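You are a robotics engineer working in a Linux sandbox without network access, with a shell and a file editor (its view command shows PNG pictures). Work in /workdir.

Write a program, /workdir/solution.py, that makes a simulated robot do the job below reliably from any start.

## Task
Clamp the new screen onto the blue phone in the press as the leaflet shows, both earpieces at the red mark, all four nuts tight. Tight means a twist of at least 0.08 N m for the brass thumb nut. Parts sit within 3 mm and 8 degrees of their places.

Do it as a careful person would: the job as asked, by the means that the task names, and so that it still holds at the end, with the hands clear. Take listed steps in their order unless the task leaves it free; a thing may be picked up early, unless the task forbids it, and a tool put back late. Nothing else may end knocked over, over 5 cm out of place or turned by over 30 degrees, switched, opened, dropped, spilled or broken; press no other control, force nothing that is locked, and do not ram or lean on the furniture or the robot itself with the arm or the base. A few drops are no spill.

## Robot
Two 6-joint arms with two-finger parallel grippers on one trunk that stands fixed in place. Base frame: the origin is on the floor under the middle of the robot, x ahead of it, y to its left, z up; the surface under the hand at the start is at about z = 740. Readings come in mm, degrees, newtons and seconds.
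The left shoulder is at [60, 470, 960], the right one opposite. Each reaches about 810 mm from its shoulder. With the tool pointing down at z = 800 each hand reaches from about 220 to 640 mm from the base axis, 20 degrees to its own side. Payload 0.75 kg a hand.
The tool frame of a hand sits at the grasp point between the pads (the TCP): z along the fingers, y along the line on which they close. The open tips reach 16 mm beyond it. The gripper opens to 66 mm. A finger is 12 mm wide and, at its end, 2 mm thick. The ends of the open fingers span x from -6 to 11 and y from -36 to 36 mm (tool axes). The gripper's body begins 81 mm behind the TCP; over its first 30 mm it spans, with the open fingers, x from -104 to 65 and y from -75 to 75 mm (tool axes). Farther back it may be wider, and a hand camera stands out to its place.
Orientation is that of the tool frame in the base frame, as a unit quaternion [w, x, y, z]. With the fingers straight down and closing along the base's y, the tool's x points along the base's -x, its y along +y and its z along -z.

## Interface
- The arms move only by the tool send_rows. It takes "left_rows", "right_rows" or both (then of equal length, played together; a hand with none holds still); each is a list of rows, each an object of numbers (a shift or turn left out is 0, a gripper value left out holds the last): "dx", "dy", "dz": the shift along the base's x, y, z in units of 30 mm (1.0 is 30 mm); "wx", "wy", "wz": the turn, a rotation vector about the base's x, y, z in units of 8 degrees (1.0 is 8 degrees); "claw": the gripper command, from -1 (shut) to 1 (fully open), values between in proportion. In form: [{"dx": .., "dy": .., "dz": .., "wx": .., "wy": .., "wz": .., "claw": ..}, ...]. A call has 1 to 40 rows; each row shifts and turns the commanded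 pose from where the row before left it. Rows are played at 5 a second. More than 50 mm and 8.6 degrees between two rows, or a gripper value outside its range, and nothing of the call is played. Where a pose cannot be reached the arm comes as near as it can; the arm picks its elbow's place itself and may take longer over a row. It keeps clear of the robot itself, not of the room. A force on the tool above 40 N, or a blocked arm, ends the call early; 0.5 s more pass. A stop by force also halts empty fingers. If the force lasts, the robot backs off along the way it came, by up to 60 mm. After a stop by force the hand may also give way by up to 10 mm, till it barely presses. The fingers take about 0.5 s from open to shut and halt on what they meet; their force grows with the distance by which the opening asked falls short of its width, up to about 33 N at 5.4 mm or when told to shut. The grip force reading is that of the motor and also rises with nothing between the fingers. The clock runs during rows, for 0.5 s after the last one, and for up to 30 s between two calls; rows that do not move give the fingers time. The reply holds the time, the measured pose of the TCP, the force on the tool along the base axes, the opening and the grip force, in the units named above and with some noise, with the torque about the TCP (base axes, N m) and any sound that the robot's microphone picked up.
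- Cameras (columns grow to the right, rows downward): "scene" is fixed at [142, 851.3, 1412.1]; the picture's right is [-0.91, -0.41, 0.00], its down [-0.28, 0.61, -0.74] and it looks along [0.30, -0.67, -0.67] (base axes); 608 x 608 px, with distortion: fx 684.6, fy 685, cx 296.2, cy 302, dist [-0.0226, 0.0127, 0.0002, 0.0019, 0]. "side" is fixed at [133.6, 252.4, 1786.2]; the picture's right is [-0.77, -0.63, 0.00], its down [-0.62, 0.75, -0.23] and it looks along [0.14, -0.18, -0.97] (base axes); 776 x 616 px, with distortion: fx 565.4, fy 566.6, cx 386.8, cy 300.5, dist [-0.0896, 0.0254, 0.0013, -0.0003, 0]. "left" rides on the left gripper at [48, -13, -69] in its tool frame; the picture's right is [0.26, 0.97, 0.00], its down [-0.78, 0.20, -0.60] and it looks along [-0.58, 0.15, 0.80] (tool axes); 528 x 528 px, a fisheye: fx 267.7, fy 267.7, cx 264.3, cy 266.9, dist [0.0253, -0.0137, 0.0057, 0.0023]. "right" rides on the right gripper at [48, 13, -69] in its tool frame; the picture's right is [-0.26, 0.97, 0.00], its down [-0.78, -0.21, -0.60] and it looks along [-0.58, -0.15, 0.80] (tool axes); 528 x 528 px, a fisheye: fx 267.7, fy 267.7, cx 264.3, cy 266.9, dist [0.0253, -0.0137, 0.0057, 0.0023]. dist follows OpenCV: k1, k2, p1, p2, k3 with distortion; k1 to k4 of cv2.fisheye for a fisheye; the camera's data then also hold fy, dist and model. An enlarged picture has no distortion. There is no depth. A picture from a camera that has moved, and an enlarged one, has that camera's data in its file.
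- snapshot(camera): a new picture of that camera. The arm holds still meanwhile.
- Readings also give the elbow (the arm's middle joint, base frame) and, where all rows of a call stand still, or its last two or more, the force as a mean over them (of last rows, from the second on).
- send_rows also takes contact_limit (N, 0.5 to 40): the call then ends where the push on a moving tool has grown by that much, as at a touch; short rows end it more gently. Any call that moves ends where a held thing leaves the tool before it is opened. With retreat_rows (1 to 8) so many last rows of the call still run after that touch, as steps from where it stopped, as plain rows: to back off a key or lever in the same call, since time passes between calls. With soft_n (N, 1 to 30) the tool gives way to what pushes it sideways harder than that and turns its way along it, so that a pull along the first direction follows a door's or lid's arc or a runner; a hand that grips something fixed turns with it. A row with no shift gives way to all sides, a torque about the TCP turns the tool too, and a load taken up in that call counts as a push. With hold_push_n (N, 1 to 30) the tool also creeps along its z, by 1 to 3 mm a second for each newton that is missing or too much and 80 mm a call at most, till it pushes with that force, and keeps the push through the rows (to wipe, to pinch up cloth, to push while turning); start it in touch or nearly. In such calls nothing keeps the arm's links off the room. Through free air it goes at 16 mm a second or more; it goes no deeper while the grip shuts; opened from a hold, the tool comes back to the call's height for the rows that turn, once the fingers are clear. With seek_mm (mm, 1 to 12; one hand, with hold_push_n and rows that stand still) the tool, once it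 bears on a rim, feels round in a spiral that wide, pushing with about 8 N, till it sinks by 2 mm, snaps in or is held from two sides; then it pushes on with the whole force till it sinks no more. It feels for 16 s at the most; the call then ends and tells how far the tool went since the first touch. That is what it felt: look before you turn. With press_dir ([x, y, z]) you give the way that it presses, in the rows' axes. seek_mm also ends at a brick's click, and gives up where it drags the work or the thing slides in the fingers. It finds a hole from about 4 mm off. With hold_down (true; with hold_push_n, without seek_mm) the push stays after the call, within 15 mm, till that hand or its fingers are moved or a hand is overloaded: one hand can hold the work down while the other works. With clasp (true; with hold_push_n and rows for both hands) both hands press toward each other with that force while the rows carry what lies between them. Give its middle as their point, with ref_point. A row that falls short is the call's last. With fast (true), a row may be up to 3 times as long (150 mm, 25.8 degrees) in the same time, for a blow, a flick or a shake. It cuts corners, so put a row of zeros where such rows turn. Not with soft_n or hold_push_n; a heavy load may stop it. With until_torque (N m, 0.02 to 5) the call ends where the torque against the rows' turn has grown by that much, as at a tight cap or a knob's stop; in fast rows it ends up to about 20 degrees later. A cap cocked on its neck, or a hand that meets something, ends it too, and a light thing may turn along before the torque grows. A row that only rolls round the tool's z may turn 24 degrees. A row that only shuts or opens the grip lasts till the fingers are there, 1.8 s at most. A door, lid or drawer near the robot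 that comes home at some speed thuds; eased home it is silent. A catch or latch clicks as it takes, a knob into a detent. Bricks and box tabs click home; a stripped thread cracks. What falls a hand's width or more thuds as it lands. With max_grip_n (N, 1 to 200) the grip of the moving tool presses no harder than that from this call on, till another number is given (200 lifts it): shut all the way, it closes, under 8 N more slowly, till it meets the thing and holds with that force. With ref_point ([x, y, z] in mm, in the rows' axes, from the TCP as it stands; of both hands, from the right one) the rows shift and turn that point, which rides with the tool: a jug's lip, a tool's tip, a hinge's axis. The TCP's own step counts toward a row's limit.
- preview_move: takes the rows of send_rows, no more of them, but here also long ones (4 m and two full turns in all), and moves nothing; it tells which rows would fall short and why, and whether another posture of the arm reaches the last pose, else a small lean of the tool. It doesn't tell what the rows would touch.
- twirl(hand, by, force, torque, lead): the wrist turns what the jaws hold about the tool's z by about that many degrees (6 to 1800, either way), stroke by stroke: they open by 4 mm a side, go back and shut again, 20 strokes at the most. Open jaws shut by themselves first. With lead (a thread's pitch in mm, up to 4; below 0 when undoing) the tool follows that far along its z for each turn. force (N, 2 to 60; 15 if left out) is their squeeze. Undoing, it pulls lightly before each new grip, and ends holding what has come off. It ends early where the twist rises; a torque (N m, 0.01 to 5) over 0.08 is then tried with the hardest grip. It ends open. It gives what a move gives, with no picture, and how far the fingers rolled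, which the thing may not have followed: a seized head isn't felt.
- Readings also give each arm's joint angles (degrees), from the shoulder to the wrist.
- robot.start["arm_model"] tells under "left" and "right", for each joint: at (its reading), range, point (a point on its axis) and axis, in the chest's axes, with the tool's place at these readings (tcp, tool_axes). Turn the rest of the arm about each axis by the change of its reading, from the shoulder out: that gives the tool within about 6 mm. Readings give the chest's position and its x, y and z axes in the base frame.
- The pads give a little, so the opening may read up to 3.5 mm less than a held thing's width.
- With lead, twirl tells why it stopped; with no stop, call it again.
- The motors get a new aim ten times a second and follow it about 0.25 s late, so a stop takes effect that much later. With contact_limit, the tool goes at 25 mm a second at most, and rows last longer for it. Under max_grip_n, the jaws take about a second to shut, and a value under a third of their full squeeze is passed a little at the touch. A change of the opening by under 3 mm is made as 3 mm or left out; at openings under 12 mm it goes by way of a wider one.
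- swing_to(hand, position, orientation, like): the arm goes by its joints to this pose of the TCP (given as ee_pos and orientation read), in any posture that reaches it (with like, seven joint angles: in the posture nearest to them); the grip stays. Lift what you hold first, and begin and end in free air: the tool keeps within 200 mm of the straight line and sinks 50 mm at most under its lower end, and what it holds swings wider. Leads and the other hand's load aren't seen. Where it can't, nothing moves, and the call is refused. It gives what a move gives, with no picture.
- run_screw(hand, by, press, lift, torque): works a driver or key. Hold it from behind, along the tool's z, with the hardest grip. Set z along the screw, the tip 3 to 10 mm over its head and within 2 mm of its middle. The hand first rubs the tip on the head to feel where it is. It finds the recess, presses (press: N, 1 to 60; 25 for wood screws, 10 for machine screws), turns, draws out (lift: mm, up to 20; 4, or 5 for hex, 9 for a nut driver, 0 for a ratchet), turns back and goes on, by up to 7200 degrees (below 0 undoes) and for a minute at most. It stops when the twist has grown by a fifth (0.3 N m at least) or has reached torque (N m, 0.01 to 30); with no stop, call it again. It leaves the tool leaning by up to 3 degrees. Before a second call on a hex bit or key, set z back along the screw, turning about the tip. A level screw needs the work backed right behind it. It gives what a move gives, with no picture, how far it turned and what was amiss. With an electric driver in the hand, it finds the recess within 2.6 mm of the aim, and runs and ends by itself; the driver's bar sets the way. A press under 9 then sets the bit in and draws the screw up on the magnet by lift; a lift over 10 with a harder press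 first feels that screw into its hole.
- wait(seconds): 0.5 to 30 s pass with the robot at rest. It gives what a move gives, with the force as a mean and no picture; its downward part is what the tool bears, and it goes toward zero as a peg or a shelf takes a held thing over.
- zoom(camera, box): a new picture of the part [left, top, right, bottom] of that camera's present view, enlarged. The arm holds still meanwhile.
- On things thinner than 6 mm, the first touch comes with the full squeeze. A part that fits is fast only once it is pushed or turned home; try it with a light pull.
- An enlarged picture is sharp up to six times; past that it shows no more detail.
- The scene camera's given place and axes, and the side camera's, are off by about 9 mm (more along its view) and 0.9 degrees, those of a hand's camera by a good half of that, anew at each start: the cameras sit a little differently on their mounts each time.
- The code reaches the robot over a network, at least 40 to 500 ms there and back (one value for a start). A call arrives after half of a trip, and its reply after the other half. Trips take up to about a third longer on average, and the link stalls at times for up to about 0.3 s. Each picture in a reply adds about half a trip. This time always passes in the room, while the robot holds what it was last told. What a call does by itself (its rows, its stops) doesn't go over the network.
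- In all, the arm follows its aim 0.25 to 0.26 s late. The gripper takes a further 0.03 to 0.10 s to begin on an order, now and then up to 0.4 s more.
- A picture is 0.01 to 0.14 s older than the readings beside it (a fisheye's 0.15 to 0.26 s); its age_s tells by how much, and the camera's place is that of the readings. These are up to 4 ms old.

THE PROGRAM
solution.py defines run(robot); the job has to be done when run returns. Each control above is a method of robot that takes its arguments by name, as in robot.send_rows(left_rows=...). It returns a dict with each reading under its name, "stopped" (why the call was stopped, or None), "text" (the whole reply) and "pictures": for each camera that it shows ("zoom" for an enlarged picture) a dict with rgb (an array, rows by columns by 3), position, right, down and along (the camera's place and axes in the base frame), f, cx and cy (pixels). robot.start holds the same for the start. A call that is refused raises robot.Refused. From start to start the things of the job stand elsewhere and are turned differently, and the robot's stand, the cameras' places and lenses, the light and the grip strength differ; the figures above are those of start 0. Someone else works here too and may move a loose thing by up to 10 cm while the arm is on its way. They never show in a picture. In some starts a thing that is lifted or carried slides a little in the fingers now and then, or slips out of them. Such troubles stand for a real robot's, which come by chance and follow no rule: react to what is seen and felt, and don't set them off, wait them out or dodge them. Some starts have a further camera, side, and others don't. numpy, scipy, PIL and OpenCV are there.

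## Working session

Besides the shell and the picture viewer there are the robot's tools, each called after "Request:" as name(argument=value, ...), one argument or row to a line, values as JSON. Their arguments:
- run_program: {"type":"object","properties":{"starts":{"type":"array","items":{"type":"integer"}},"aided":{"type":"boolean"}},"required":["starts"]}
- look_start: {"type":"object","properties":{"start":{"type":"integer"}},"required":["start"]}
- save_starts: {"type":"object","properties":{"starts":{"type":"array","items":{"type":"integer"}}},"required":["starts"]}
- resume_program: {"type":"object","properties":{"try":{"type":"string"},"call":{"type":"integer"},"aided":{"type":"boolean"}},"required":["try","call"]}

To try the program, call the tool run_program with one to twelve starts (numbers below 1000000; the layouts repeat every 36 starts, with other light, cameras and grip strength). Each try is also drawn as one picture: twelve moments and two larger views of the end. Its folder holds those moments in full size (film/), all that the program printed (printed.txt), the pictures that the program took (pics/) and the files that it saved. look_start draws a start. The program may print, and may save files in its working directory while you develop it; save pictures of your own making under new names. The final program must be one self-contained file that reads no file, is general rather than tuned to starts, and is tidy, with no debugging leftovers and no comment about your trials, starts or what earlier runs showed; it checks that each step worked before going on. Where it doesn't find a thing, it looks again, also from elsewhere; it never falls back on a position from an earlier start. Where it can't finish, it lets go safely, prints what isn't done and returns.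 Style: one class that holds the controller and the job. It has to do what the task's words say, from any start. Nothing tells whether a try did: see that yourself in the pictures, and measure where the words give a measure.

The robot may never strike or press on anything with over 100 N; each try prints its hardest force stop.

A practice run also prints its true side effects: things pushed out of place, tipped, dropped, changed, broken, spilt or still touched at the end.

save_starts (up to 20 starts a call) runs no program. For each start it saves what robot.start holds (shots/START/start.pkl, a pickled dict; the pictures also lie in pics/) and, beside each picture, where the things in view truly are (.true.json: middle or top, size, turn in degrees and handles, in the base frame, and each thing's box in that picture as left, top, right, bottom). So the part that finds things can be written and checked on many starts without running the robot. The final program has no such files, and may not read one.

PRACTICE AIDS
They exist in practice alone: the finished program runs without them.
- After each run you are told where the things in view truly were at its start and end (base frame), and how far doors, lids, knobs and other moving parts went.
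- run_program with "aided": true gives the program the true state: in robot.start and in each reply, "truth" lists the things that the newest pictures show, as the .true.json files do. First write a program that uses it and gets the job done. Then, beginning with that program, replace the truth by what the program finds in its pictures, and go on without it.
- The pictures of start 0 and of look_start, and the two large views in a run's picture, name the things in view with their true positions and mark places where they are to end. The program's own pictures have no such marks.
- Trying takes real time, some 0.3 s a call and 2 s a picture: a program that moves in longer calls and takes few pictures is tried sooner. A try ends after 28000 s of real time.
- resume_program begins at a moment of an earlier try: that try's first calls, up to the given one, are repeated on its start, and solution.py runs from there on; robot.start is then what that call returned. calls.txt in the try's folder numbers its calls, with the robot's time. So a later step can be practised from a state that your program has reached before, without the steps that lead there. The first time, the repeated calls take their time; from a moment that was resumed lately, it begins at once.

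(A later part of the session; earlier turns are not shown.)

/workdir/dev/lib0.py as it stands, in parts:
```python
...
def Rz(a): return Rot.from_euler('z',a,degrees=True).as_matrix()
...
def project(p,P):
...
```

```bash
cd /workdir; cut -c1-220 runs/004_start0/printed.txt; cat > dev/sheet.py <<'E'
import sys,pickle,cv2,numpy as np
def sheet(ims,out,cols=4,size=None):
    ims=[cv2.resize(i,(size,size),interpolation=cv2.INTER_AREA) if size else i for i in ims]
    while len(ims)%cols: ims.append(np.zeros_like(ims[0]))
    cv2.imwrite(out,np.vstack([np.hstack(ims[i:i+cols]) for i in range(0,len(ims),cols)]))
if __name__=='__main__':
    L=pickle.load(open(sys.argv[1],'rb'));tags=sys.argv[4:]
    ims=[]
    for t in tags:
        for e in L:
            if e['tag']==t:
                im=e['pic']['rgb'][:,:,::-1].copy();cv2.putText(im,t,(5,20),0,0.7,(0,255,255),2);ims.append(im)
    sheet(ims,sys.argv[2],int(sys.argv[3]))
E
python3 dev/sheet.py runs/004_start0/log.pkl /tmp/a.png 3 f1.0 f0.0 f-1.0 fz1.0 fz0.0 fz-1.0
python3 dev/sheet.py runs/004_start0/log.pkl /tmp/b.png 4 p0 p1 p2 p3 p4 p5 p6 p7
```

```text
claw 1.0 4.0 [329.9, 329.8, 951.3] [-0.002, 0.002, 1.0, 0.001] F [8.1, -4.2, 1.2] M [0.11, 0.06, 0.06] w 65.9 0.0 [27.4, -6.1, 0.0, 118.3, 0.1, 68.1, 27.1] None
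claw 0.5 6.2 [329.7, 330.3, 951.2] [-0.001, 0.003, 1.0, 0.001] F [7.6, -4.2, 0.9] M [0.02, 0.12, 0.13] w 49.9 0.0 [27.4, -6.2, 0.0, 118.5, -0.1, 67.9, 27.1] None
claw 0.0 8.2 [328.7, 330.4, 951.1] [-0.003, 0.002, 1.0, 0.001] F [4.0, -3.3, -1.5] M [0.0, -0.1, 0.1] w 33.1 0.0 [27.4, -6.2, 0.0, 118.5, 0.1, 68.1, 27.1] None
claw -0.5 10.4 [328.8, 330.9, 951.1] [-0.003, 0.003, 1.0, 0.002] F [4.0, -2.6, -0.8] M [-0.06, 0.02, 0.0] w 17.2 0.0 [27.4, -6.2, 0.0, 118.5, -0.1, 68.1, 27.1] None
claw -1.0 12.6 [329.6, 330.3, 951.7] [0.001, 0.003, 1.0, 0.0] F [7.6, -4.1, 1.1] M [0.11, 0.07, 0.08] w 0.0 25.6 [27.4, -6.4, 0.0, 118.6, 0.0, 67.8, 27.1] None
 18.0 [418.9, 163.0, 879.1] [0.001, 0.002, 1.0, 0.002] F [-8.4, 8.2, 0.3] M [-0.1, -0.01, -0.15] w 65.5 0.1 [40.6, 28.6, 0.0, 84.1, -0.2, 67.3, 40.5] None
 19.8 [420.8, 159.8, 841.9] [0.005, 0.001, 1.0, -0.002] F [0.9, 0.8, 3.2] M [0.04, 0.15, -0.07] w 65.5 0.0 [40.8, 31.9, 0.0, 86.2, -0.2, 61.3, 40.8] None
 22.4 [340.2, 160.9, 854.3] [-0.001, 0.002, 1.0, 0.006] F [8.1, -7.3, -3.0] M [0.05, 0.1, -0.09] w 65.5 0.1 [48.0, 21.8, 0.0, 100.9, -0.4, 57.9, 48.0] None
 27.0 [364.8, 210.9, 845.8] [0.007, -0.703, 0.711, 0.016] F [5.2, -4.6, -2.7] M [0.05, -0.03, -0.18] w 65.5 0.1 [40.8, 20.7, 0.0, 104.8, -1.1, 56.2, 130.8] None
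 34.4 [366.3, 115.3, 857.2] [-0.009, 0.704, 0.71, -0.009] F [-2.8, 3.3, 2.1] M [0.09, 0.05, 0.09] w 65.5 0.1 [48.7, 30.3, 0.0, 85.8, 1.2, 64.9, -41.3] None
 39.0 [331.6, 163.4, 854.8] [0.218, 0.003, 0.976, 0.005] F [6.1, -7.9, -2.9] M [0.03, 0.05, -0.06] w 65.5 0.0 [58.9, 15.1, 0.0, 116.3, -34.4, 40.7, 83.4] None
 43.6 [365.9, 280.7, 829.8] [-0.051, -0.702, 0.709, -0.049] F [4.9, -2.0, 0.2] M [0.08, 0.07, -0.26] w 65.5 0.0 [27.7, 14.1, 0.0, 120.0, 10.7, 42.8, 109.3] None
 46.2 [349.0, 232.3, 846.6] [0.028, 0.936, -0.35, 0.021] F [-4.8, 4.6, 0.5] M [0.03, 0.03, -0.16] w 65.5 0.0 [38.2, 14.1, 0.0, 115.3, 3.2, 47.3, 175.0] None
 50.2 [373.1, 284.5, 780.5] [0.039, 0.941, -0.335, 0.025] F [0.9, -2.3, 3.4] M [0.05, 0.02, 0.08] w 65.5 0.0 [28.4, 21.9, 0.0, 120.2, 7.0, 34.5, 163.5] None
 52.2 [347.3, 286.2, 758.0] [0.039, 0.941, -0.334, 0.038] F [3.9, 1.3, 16.2] M [0.64, -0.31, -0.11] w 65.5 0.7 [30.5, 22.4, 0.0, 126.8, 8.4, 25.8, 163.9] None
 53.6 [351.0, 283.2, 758.9] [0.046, 0.966, -0.248, 0.05] F [12.0, -6.0, 6.7] M [0.36, -0.1, -0.47] w 65.9 0.7 [30.7, 22.2, 0.0, 127.2, 8.5, 23.7, 174.3] None
 58.2 [340.0, 244.6, 769.3] [0.138, -0.506, 0.84, -0.138] F [9.4, -10.2, 11.0] M [-0.01, 0.17, 0.19] w 63.2 0.0 [45.1, 19.8, 0.0, 133.7, -59.0, 13.3, 163.5] None
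STOP stopped in row 5 (left hand): the force on the tool passed its limit at 40 N (the readings are from after the stop); the commanded pose is now the measured one
 59.8 [354.6, 251.8, 765.5] [0.096, -0.485, 0.865, -0.089] F [7.2, -0.3, 0.5] M [0.26, 0.18, -0.13] w 65.5 0.0 [40.2, 21.7, 0.0, 127.7, -21.6, 18.2, 118.4] stopped in row 5 (left hand): the force on the tool passed its l
 63.4 [458.8, 316.9, 798.0] [-0.016, 0.004, 1.0, -0.009] F [-8.8, 2.2, 3.0] M [-0.02, -0.13, 0.11] w 65.5 0.1 [20.3, 30.1, 0.0, 99.8, 2.0, 51.6, 18.5] None
 66.0 [505.3, 402.8, 837.2] [-0.026, 0.002, 1.0, -0.01] F [-3.0, -0.5, -4.8] M [-0.03, -0.11, 0.2] w 65.5 0.1 [7.9, 30.2, 0.0, 90.5, 1.7, 62.3, 6.7] None
 68.5 [461.8, 406.4, 793.3] [-0.021, 0.003, 1.0, -0.009] F [10.6, -0.6, -5.4] M [0.08, 0.12, -0.03] w 65.5 0.0 [8.3, 28.2, 0.0, 104.5, 1.8, 49.5, 6.7] None
 73.0 [460.2, 440.7, 812.5] [-0.006, -0.698, 0.716, -0.002] F [10.5, -0.6, -3.3] M [0.03, 0.11, -0.15] w 65.5 0.1 [3.9, 24.0, 0.0, 107.2, 0.9, 49.1, 91.8] None
 79.3 [373.3, 246.6, 775.2] [-0.013, 0.006, 1.0, -0.006] F [-2.7, 2.8, 2.6] M [0.1, 0.09, -0.2] w 0.0 23.4 [34.8, 27.1, 0.0, 111.6, 2.1, 42.2, 32.4] None
STOP stopped in row 12 (left hand): the force on the tool changed by as much as was asked; the commanded pose now lies on the row's line, as far along as the tool got
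table 82.5 [372.3, 245.8, 756.7] [-0.015, 0.005, 1.0, -0.005] F [-2.9, 1.3, -0.6] M [-0.05, -0.12, -0.04] w 0.0 22.8 [34.9, 29.8, 0.0, 111.5, 2.3, 39.8, 32.5] stopped in row 12 (left hand): the force on the tool changed 
 83.8 [370.6, 246.9, 757.2] [-0.018, 0.005, 1.0, -0.003] F [2.7, -0.3, -5.3] M [-0.04, -0.08, -0.12] w 0.0 23.3 [34.9, 29.8, 0.0, 111.5, 2.3, 40.3, 32.5] None
push 85.2 [368.6, 245.4, 757.4] [-0.021, 0.005, 1.0, -0.001] F [-0.3, 1.6, -5.0] M [-0.06, -0.13, -0.14] w 0.0 23.5 [35.3, 29.7, 0.0, 111.5, 2.3, 40.7, 32.9] None
push 86.5 [367.8, 243.0, 758.0] [-0.021, 0.005, 1.0, -0.001] F [-3.1, 2.7, -2.9] M [-0.05, -0.05, -0.13] w 0.0 23.5 [35.6, 29.7, 0.0, 111.3, 2.3, 40.9, 33.3] None
push 87.9 [368.2, 240.5, 759.2] [-0.02, 0.005, 1.0, -0.002] F [-3.3, 4.0, -2.2] M [-0.02, -0.1, -0.13] w 0.0 23.5 [35.9, 29.7, 0.0, 111.0, 2.3, 41.1, 33.5] None
push 89.3 [369.2, 236.5, 760.9] [-0.018, 0.005, 1.0, -0.003] F [-3.1, 4.8, -0.6] M [-0.09, -0.1, -0.13] w 0.0 23.3 [36.3, 29.7, 0.0, 110.5, 2.3, 41.3, 33.9] None
push 90.7 [369.6, 234.6, 762.2] [-0.018, 0.003, 1.0, -0.003] F [-8.3, 9.3, 3.1] M [-0.22, -0.17, -0.05] w 0.0 23.2 [36.5, 29.7, 0.0, 110.0, 2.2, 41.8, 34.4] None
push 92.1 [369.7, 234.6, 762.4] [-0.019, 0.002, 1.0, -0.001] F [-10.0, 11.7, 4.4] M [-0.35, -0.25, -0.01] w 0.0 23.4 [36.5, 29.8, 0.0, 109.8, 2.1, 42.2, 34.6] None
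push 93.4 [370.1, 234.6, 762.5] [-0.021, -0.002, 1.0, 0.001] F [-11.3, 13.7, 6.6] M [-0.55, -0.35, 0.04] w 0.0 23.3 [36.5, 29.9, 0.0, 109.5, 2.0, 42.6, 35.2] None
push 94.8 [370.4, 234.7, 762.6] [-0.022, -0.004, 1.0, 0.002] F [-11.3, 15.4, 7.8] M [-0.61, -0.3, 0.07] w 0.0 23.7 [36.5, 30.1, 0.0, 109.3, 1.9, 42.9, 35.6] None
push 96.2 [370.6, 234.8, 762.5] [-0.024, -0.006, 1.0, 0.005] F [-13.2, 18.4, 8.8] M [-0.83, -0.61, 0.13] w 0.0 23.1 [36.5, 30.2, 0.0, 109.0, 1.8, 43.4, 35.9] None
push 97.6 [370.7, 234.9, 762.5] [-0.026, -0.009, 1.0, 0.008] F [-15.5, 21.4, 9.7] M [-1.03, -0.67, 0.07] w 0.0 22.8 [36.5, 30.4, 0.0, 108.6, 1.7, 43.9, 36.2] None
push 98.9 [372.6, 233.9, 762.2] [-0.025, -0.011, 1.0, 0.008] F [-15.8, 22.4, 11.6] M [-1.21, -0.75, 0.08] w 0.0 23.1 [36.5, 30.7, 0.0, 108.1, 1.5, 44.1, 36.7] None
 105.3 [375.8, -64.5, 827.0] [0.001, -0.001, 1.0, 0.005] F [0.5, 2.0, 4.3] M [-0.18, 0.05, -0.06] w 65.9 0.1 [51.9, 40.1, 0.0, 74.4, 0.4, 65.0, 51.6] None
 108.5 [315.5, -223.1, 821.9] [-0.006, -0.002, 1.0, 0.001] F [6.2, 7.6, -4.9] M [-0.12, 0.05, -0.08] w 65.9 0.0 [43.7, 16.4, 0.0, 117.9, 0.8, 46.2, 42.9] None
 111.7 [483.2, -197.9, 831.8] [0.079, -0.003, 0.997, 0.007] F [-10.9, -5.7, 0.2] M [0.12, -0.09, -0.14] w 65.9 0.1 [34.5, 33.4, 0.0, 86.3, -5.5, 52.5, 37.1] None
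 114.5 [444.9, -66.4, 830.6] [0.082, -0.004, 0.997, 0.002] F [-8.0, -10.9, 0.9] M [0.04, 0.02, 0.11] w 65.9 0.1 [48.8, 44.7, 0.0, 65.5, -7.7, 63.6, 51.4] None
claw 1.0 116.6 [445.0, -66.2, 830.6] [0.083, -0.004, 0.997, 0.002] F [-7.8, -8.7, 1.6] M [0.07, 0.02, 0.1] w 65.9 0.0 [48.8, 44.7, 0.0, 65.4, -7.7, 63.6, 51.4] None
claw 0.0 118.6 [445.2, -66.0, 830.8] [0.083, -0.004, 0.997, 0.002] F [-10.0, -11.5, 1.2] M [0.19, -0.03, 0.07] w 33.1 0.0 [48.8, 44.8, 0.0, 65.3, -7.7, 63.6, 51.4] None
claw -1.0 120.7 [445.3, -65.9, 830.8] [0.084, -0.004, 0.996, 0.002] F [-4.8, -6.6, 1.5] M [0.0, 0.1, 0.06] w 0.0 25.3 [48.8, 44.8, 0.0, 65.3, -7.8, 63.6, 51.4] None
```

View /tmp/a.png

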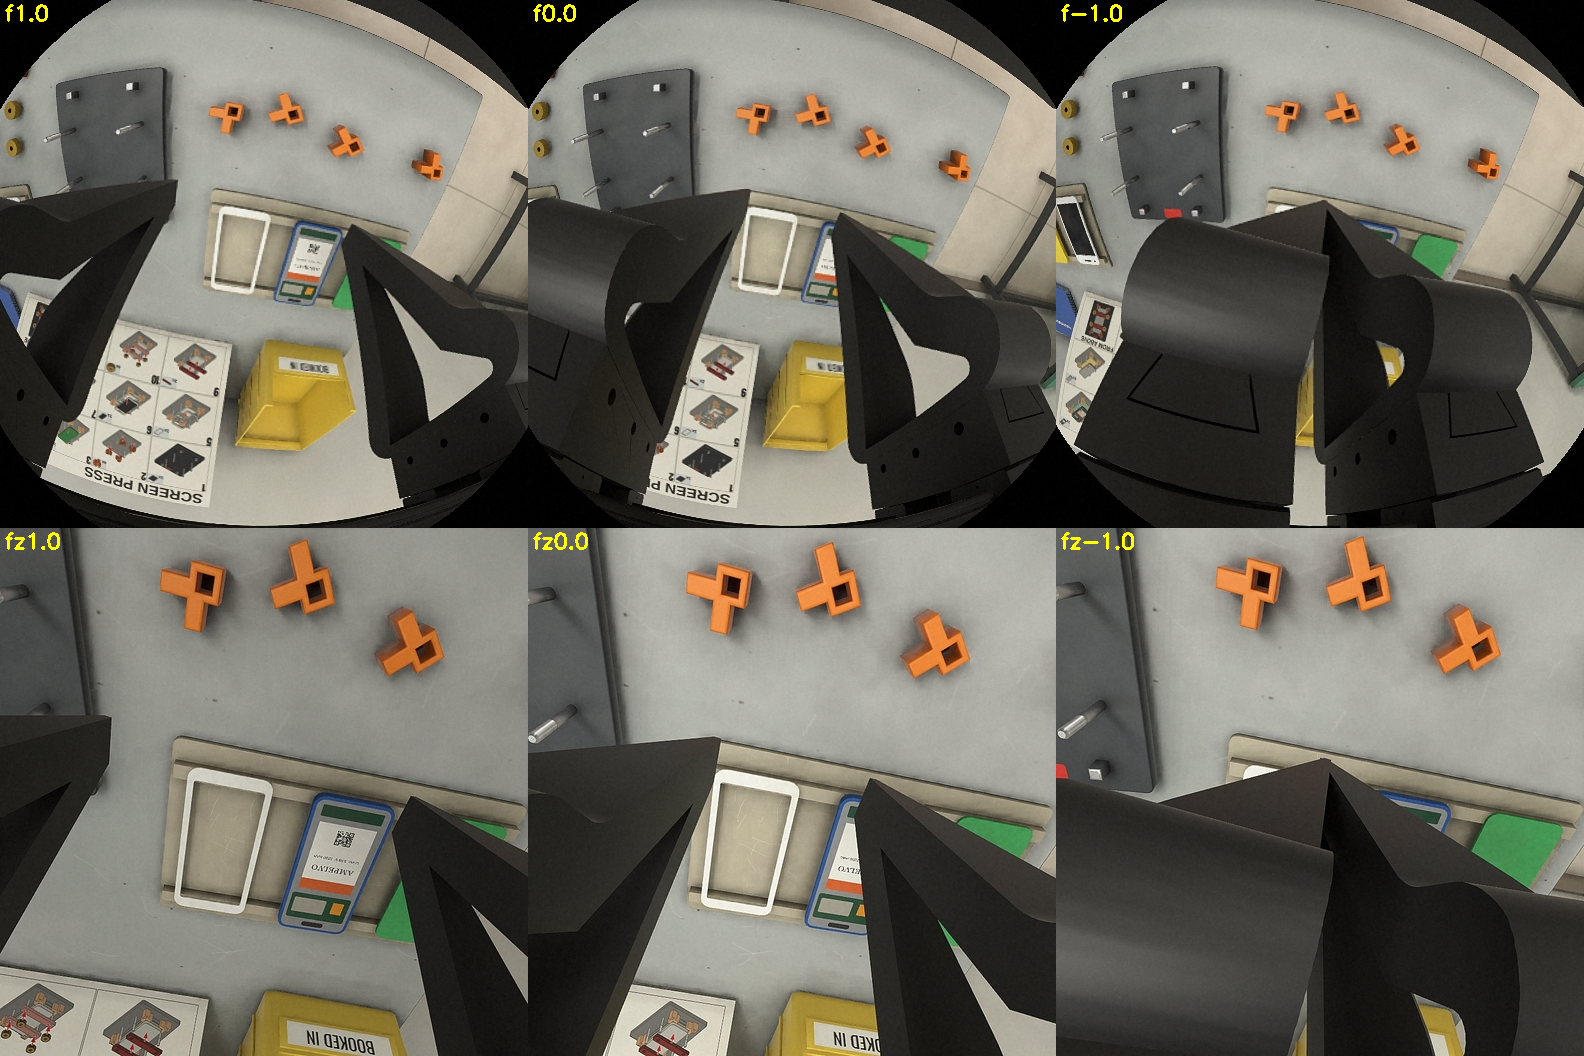

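View /tmp/b.png

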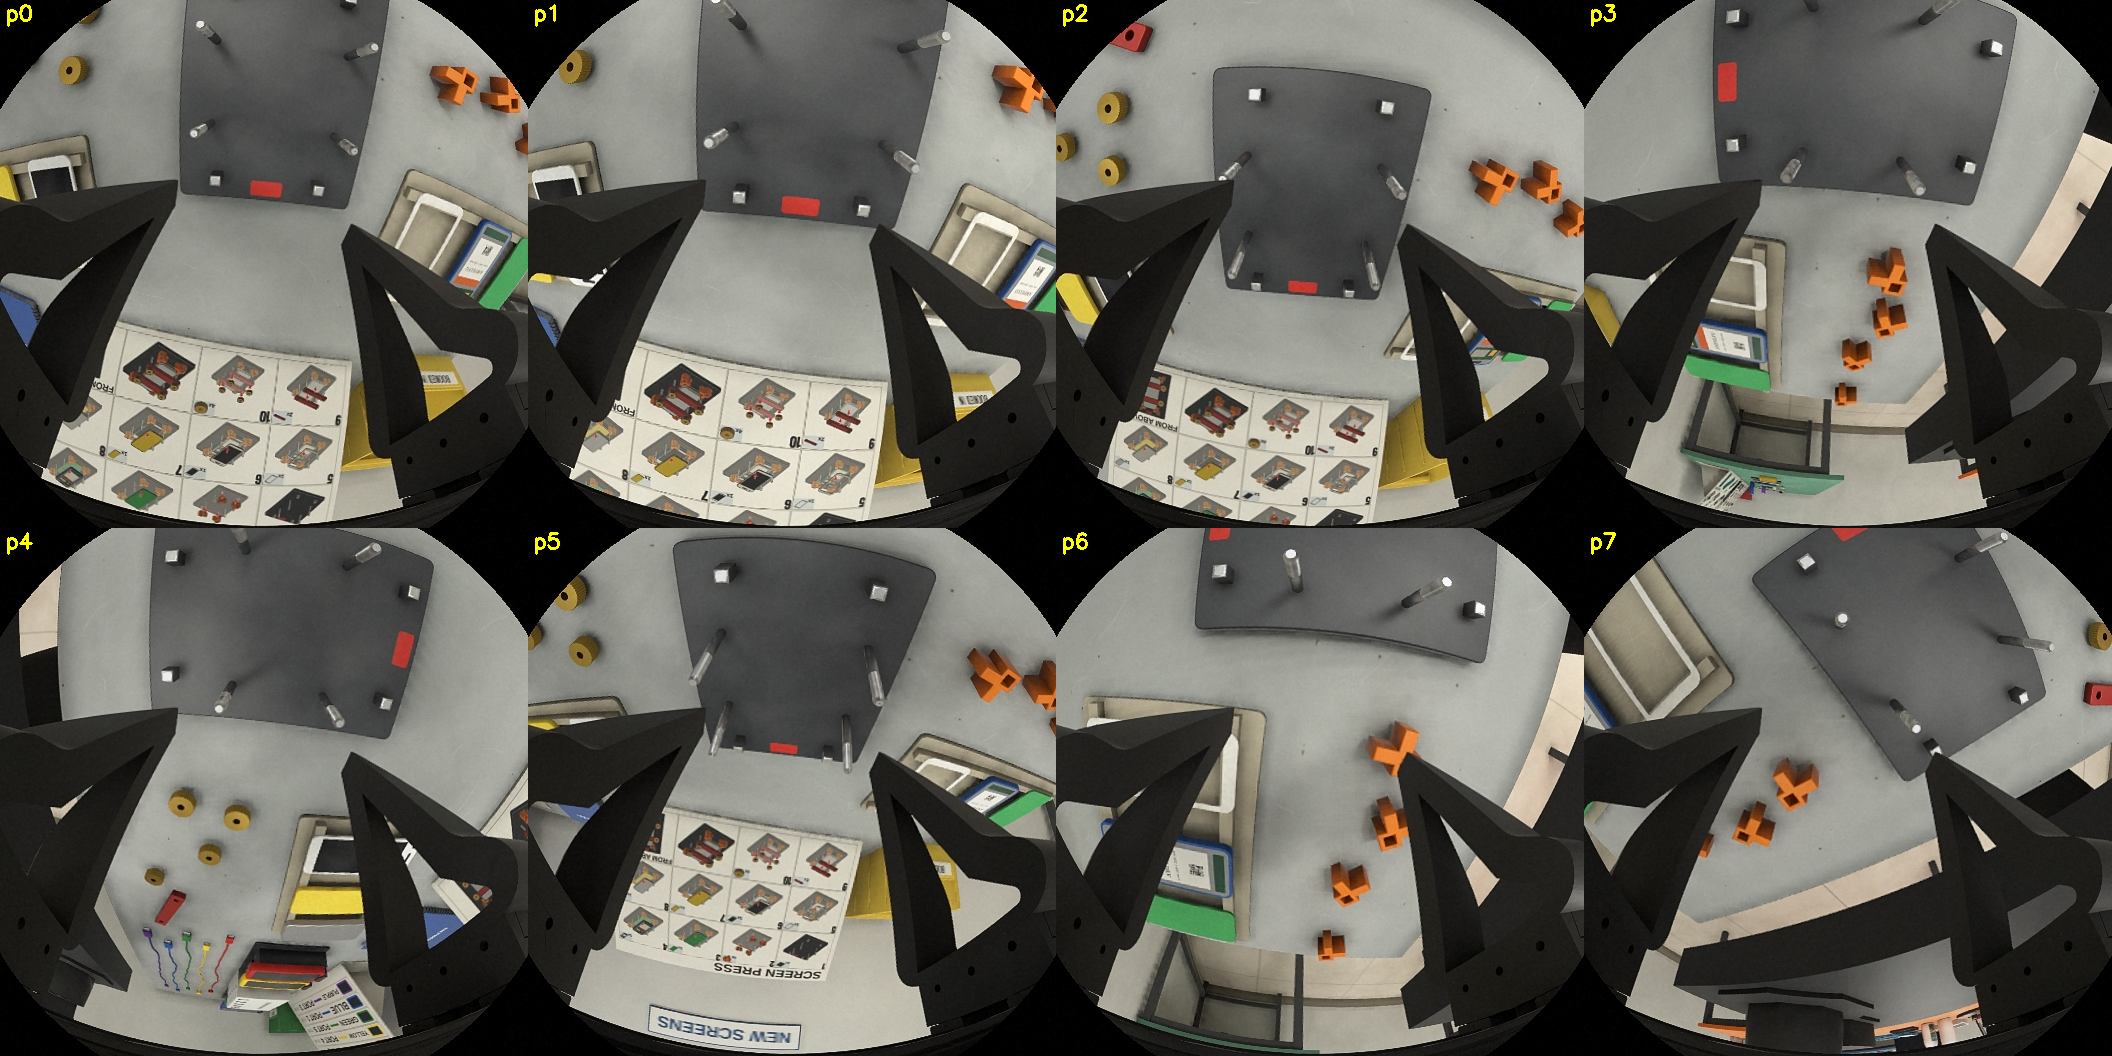

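```bash
cd /workdir; python3 dev/sheet.py runs/004_start0/log.pkl /tmp/a.png 3 pz2 pz3 pz5 pz6 rz0 rz1
python3 dev/sheet.py runs/004_start0/log.pkl /tmp/b.png 4 r0 r1 r2 r3 rz2 rz3 a c  t1 t2 t3 t4
```

```text
(no output)
```

View /tmp/a.png

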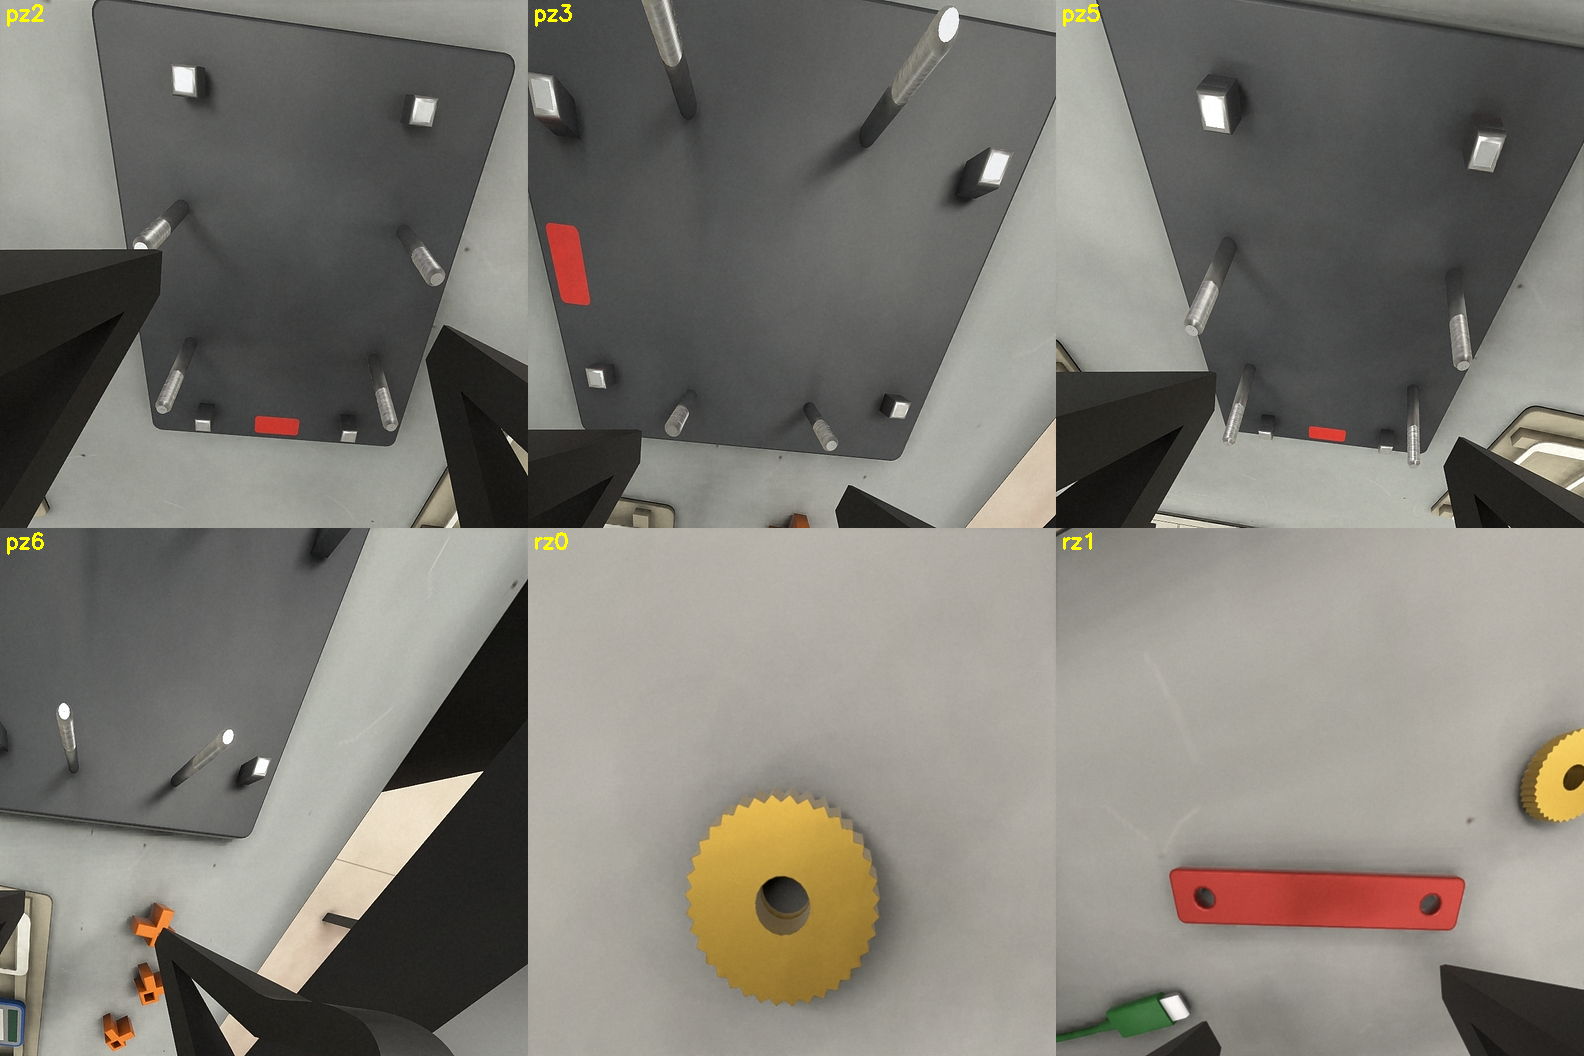

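View /tmp/b.png

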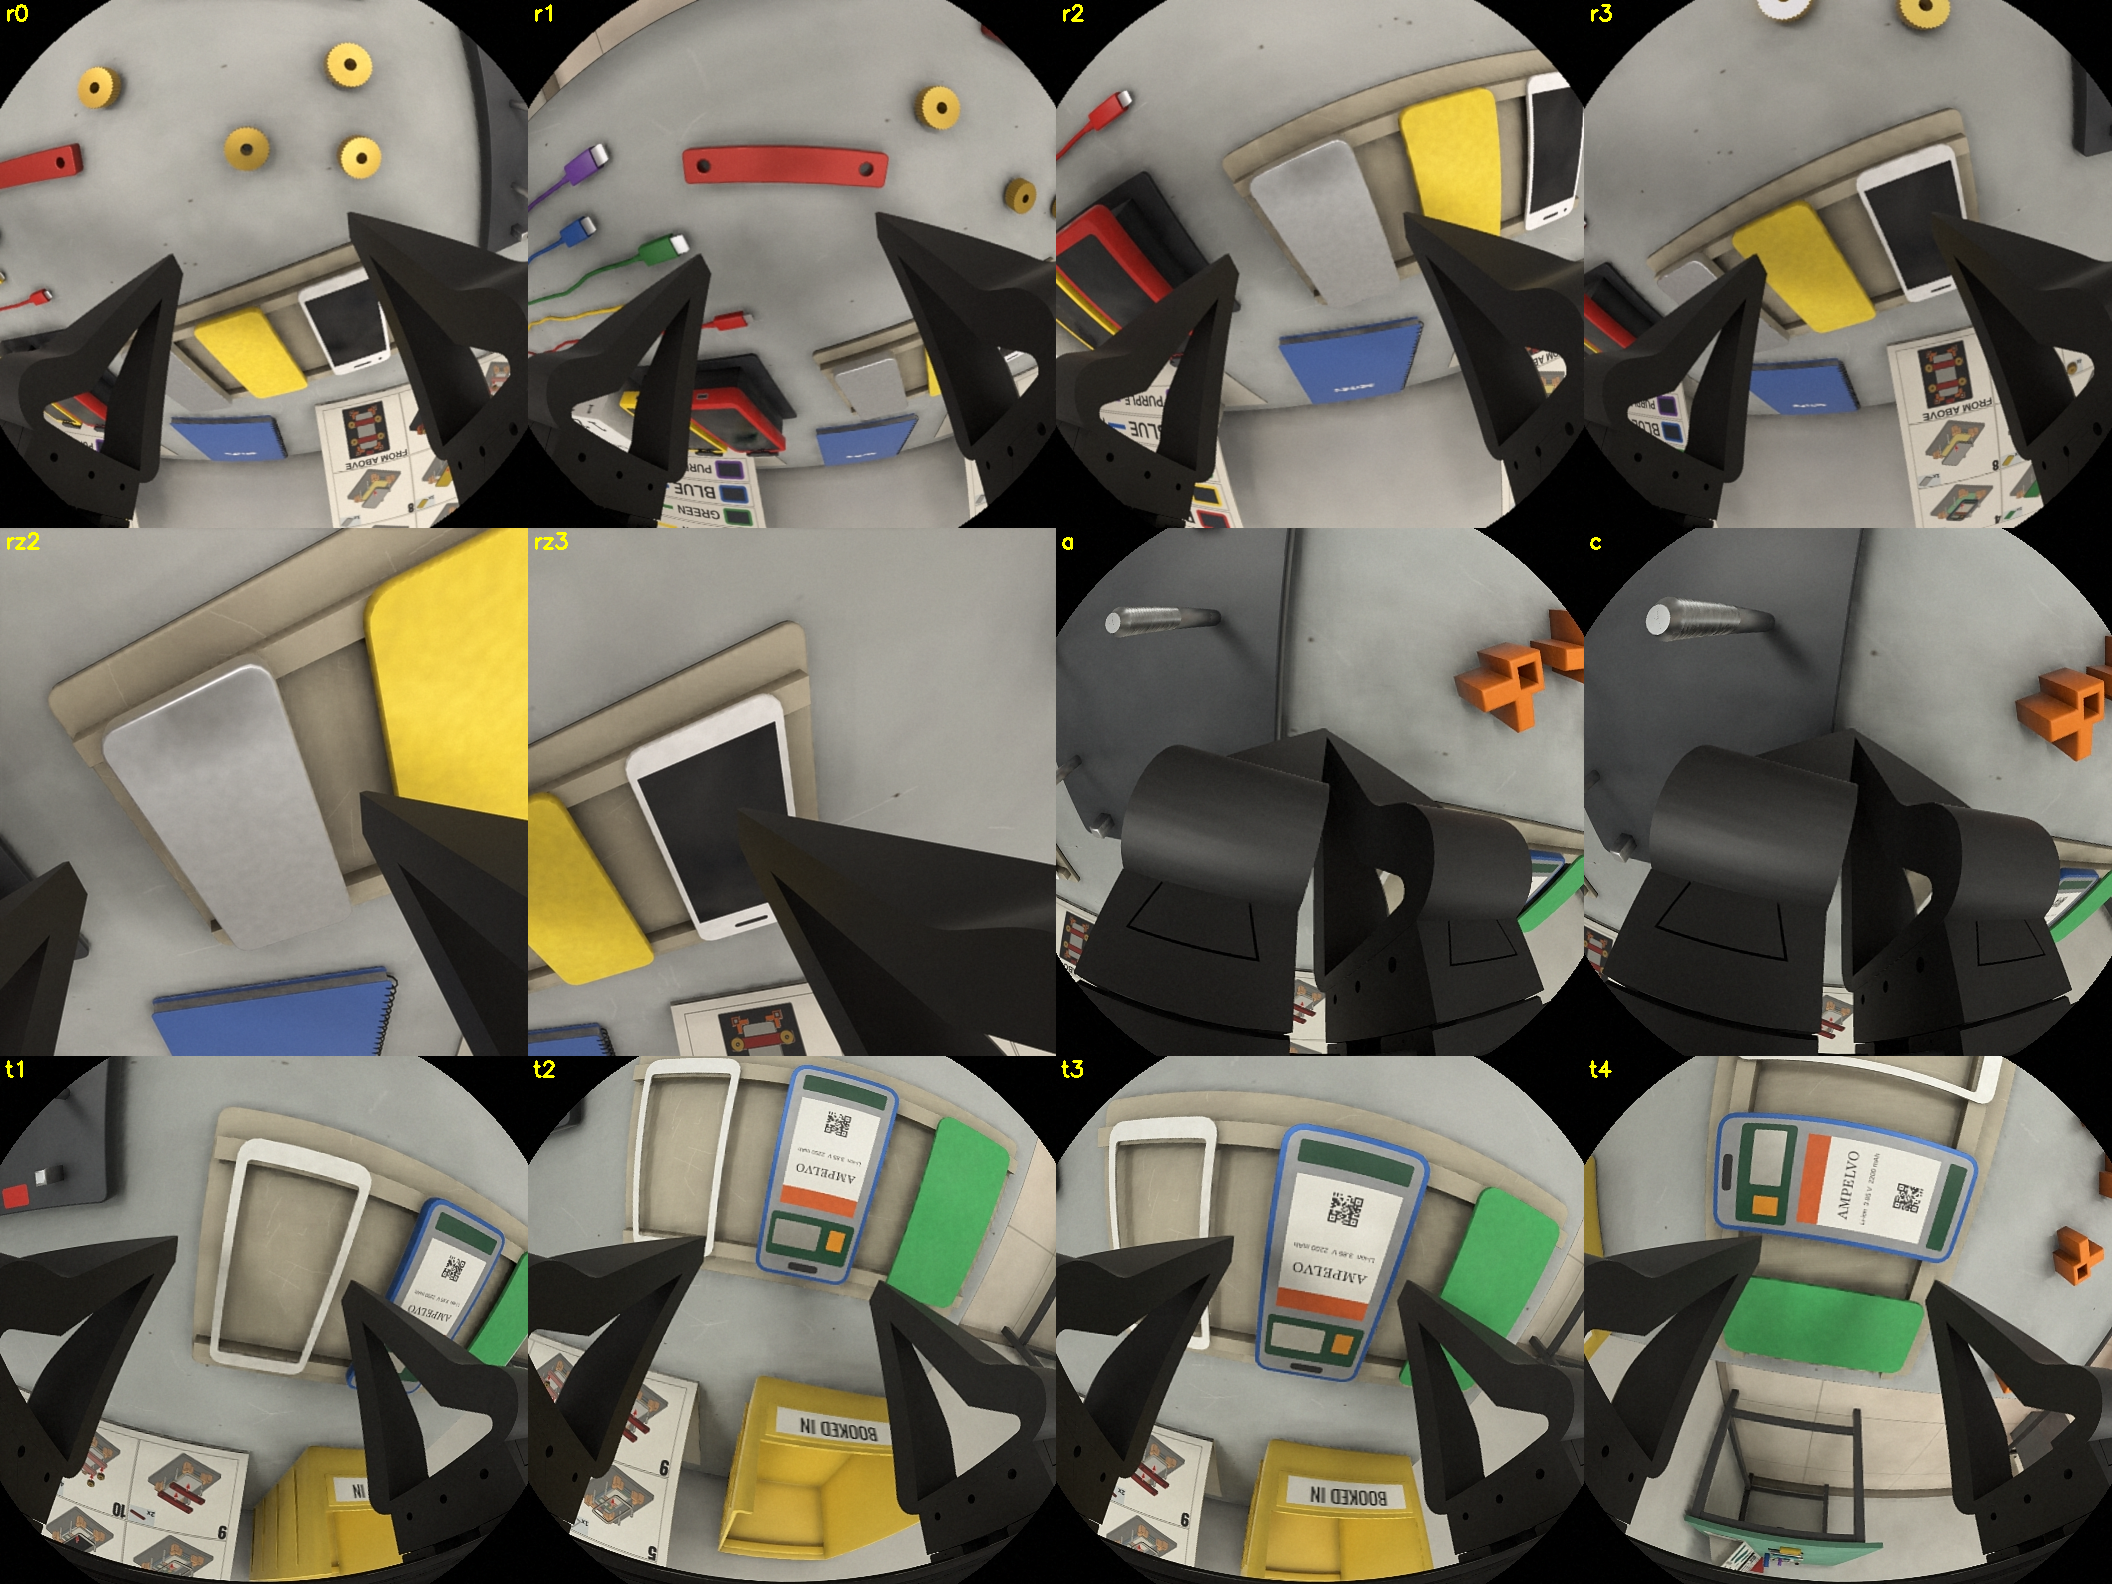

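```bash
cd /workdir; cat > /tmp/tri.py <<'E'
import sys; sys.path.insert(0,'/workdir/dev')
from lib0 import *
L={e['tag']:e for e in pickle.load(open('runs/004_start0/log.pkl','rb'))}
for t in ('pz2','pz3','pz4','pz5'):
    cv2.imwrite(f'/tmp/{t}.png',cv2.resize(L[t]['pic']['rgb'][:,:,::-1],None,fx=2,fy=2,interpolation=cv2.INTER_CUBIC))
    print({k:v for k,v in L[t]['pic'].items() if k!='rgb'})
cv2.imwrite('/tmp/a.png',np.hstack([cv2.imread('/tmp/pz2.png'),cv2.imread('/tmp/pz5.png')]))
E
python3 /tmp/tri.py
```

```text
{'position': array([292.6, 148.4, 923.5]), 'right': array([-0.2534,  0.9673,  0.0125]), 'down': array([0.7786, 0.1962, 0.596 ]), 'along': array([ 0.5741,  0.1608, -0.8028]), 'f': 412.8, 'cx': 303.7, 'cy': 394.0, 'age_s': 0.217}
{'position': array([377.5, 161.6, 913. ]), 'right': array([-0.9693, -0.2459,  0.0056]), 'down': array([-0.1887,  0.758 ,  0.6244]), 'along': array([-0.1578,  0.6042, -0.781 ]), 'f': 303.1, 'cx': 217.7, 'cy': 535.6, 'age_s': 0.214}
{'position': array([355. , 163.9, 926.6]), 'right': array([ 0.9641,  0.2641, -0.0263]), 'down': array([ 0.2282, -0.7742,  0.5904]), 'along': array([ 0.1356, -0.5752, -0.8067]), 'f': 189.8, 'cx': 120.8, 'cy': 406.8, 'age_s': 0.208}
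{'position': array([258.7, 151.3, 896.6]), 'right': array([-0.2289,  0.9686, -0.0972]), 'down': array([0.4499, 0.1939, 0.8717]), 'along': array([ 0.8632,  0.1558, -0.4802]), 'f': 355.6, 'cx': 282.4, 'cy': 496.0, 'age_s': 0.208}
```

View /tmp/a.png

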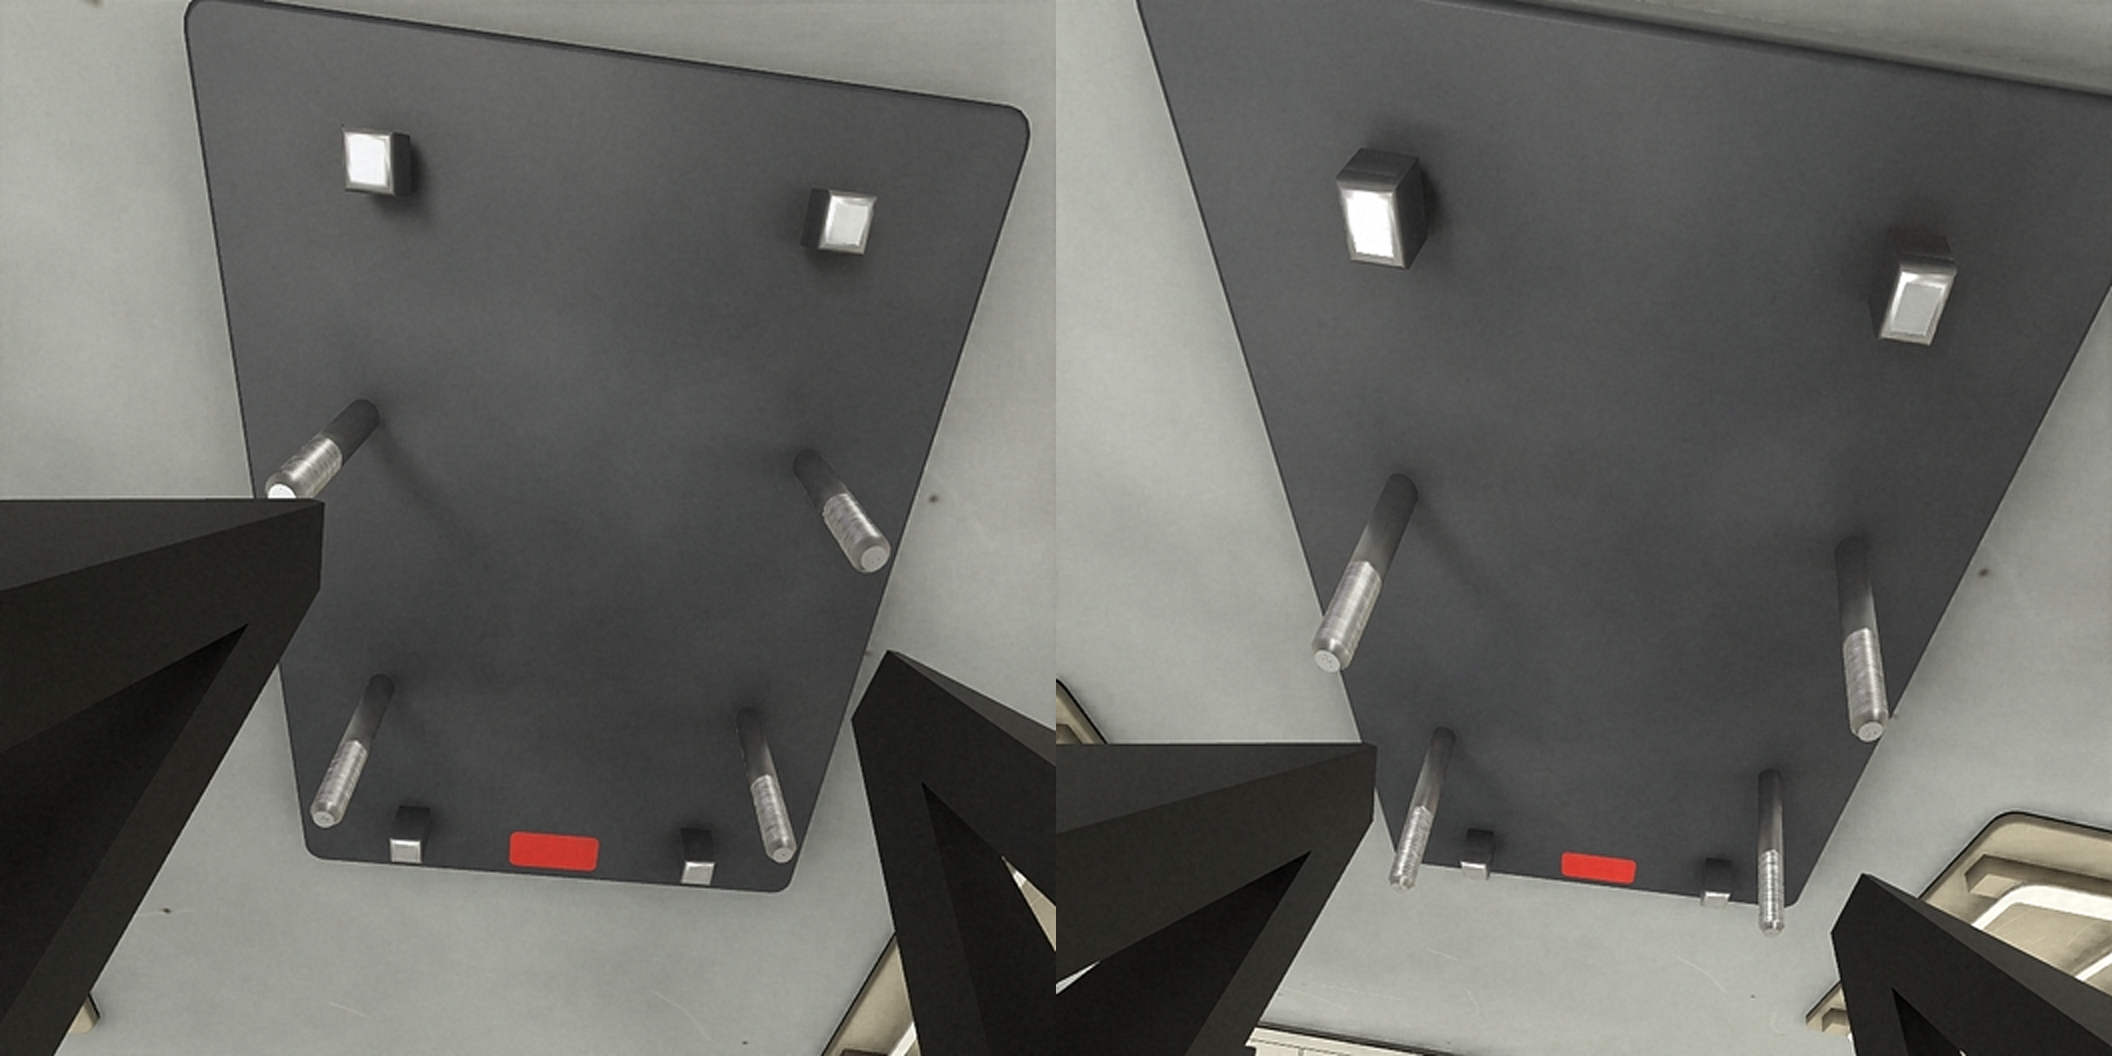

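```bash
cd /workdir; cat > /tmp/tri.py <<'E'
import sys; sys.path.insert(0,'/workdir/dev')
from lib0 import *
from scipy.optimize import least_squares
L={e['tag']:e for e in pickle.load(open('runs/004_start0/log.pkl','rb'))}
obs={'pz2':[(368,158),(847,221),(405,853),(698,873),(282,495),(872,557),(323,818),(784,853),(362,414),(808,464),(382,685),(747,718),(511,831),(600,838),(597,871),(509,865),(181,-4),(1037,108),(306,857),(789,893)],
'pz5':[(a-1056,b) for a,b in [(1371,223),(1917,309),(1475,872),(1715,899),(1327,661),(1868,731),(1401,884),(1772,930),(1401,487),(1851,549),(1444,736),(1769,777),(1562,853),(1637,860),(1634,884),(1561,877)]]}
def pts(g):
    px,py,pz,sx,sy,sz,r0,r1,rw,hw=g
    S=[(-1,-1),(-1,1),(1,-1),(1,1)]
    return np.array([(a*px,b*py,pz) for a,b in S]+[(a*sx,b*sy,sz) for a,b in S]+[(a*sx,b*sy,0) for a,b in S]+[(r0,-rw,0),(r0,rw,0),(r1,rw,0),(r1,-rw,0)]+[(a*88,b*hw,-1) for a,b in S])
def f(v):
    out=[]
    for i,(t,o) in enumerate(obs.items()):
        w=v[10+6*i:16+6*i];P=pts(v[:10])[:len(o)]@(Rot.from_rotvec(w[:3],degrees=True).as_matrix()@Rz(7)).T+w[3:]+[367,159,752]
        out.append((project(L[t]['pic'],P)-(np.array(o)/2-0.25)).ravel())
    return np.concatenate(out)
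r=least_squares(f,np.r_[70,37,14,33,46,53,66,80,12,68,np.zeros(12)])
np.set_printoptions(precision=2,suppress=True);print(r.x,np.abs(r.fun).max(),r.fun.std())
E
python3 /tmp/tri.py
```

```text
[70.6  37.72 13.58 30.22 44.3  50.62 72.51 84.91 12.26 68.16  0.68  0.12
  1.81 -3.48  3.24 -1.58 -0.52  0.2   1.51  0.01  1.91 -3.24] 1.530578260218249 0.61651342759661
```

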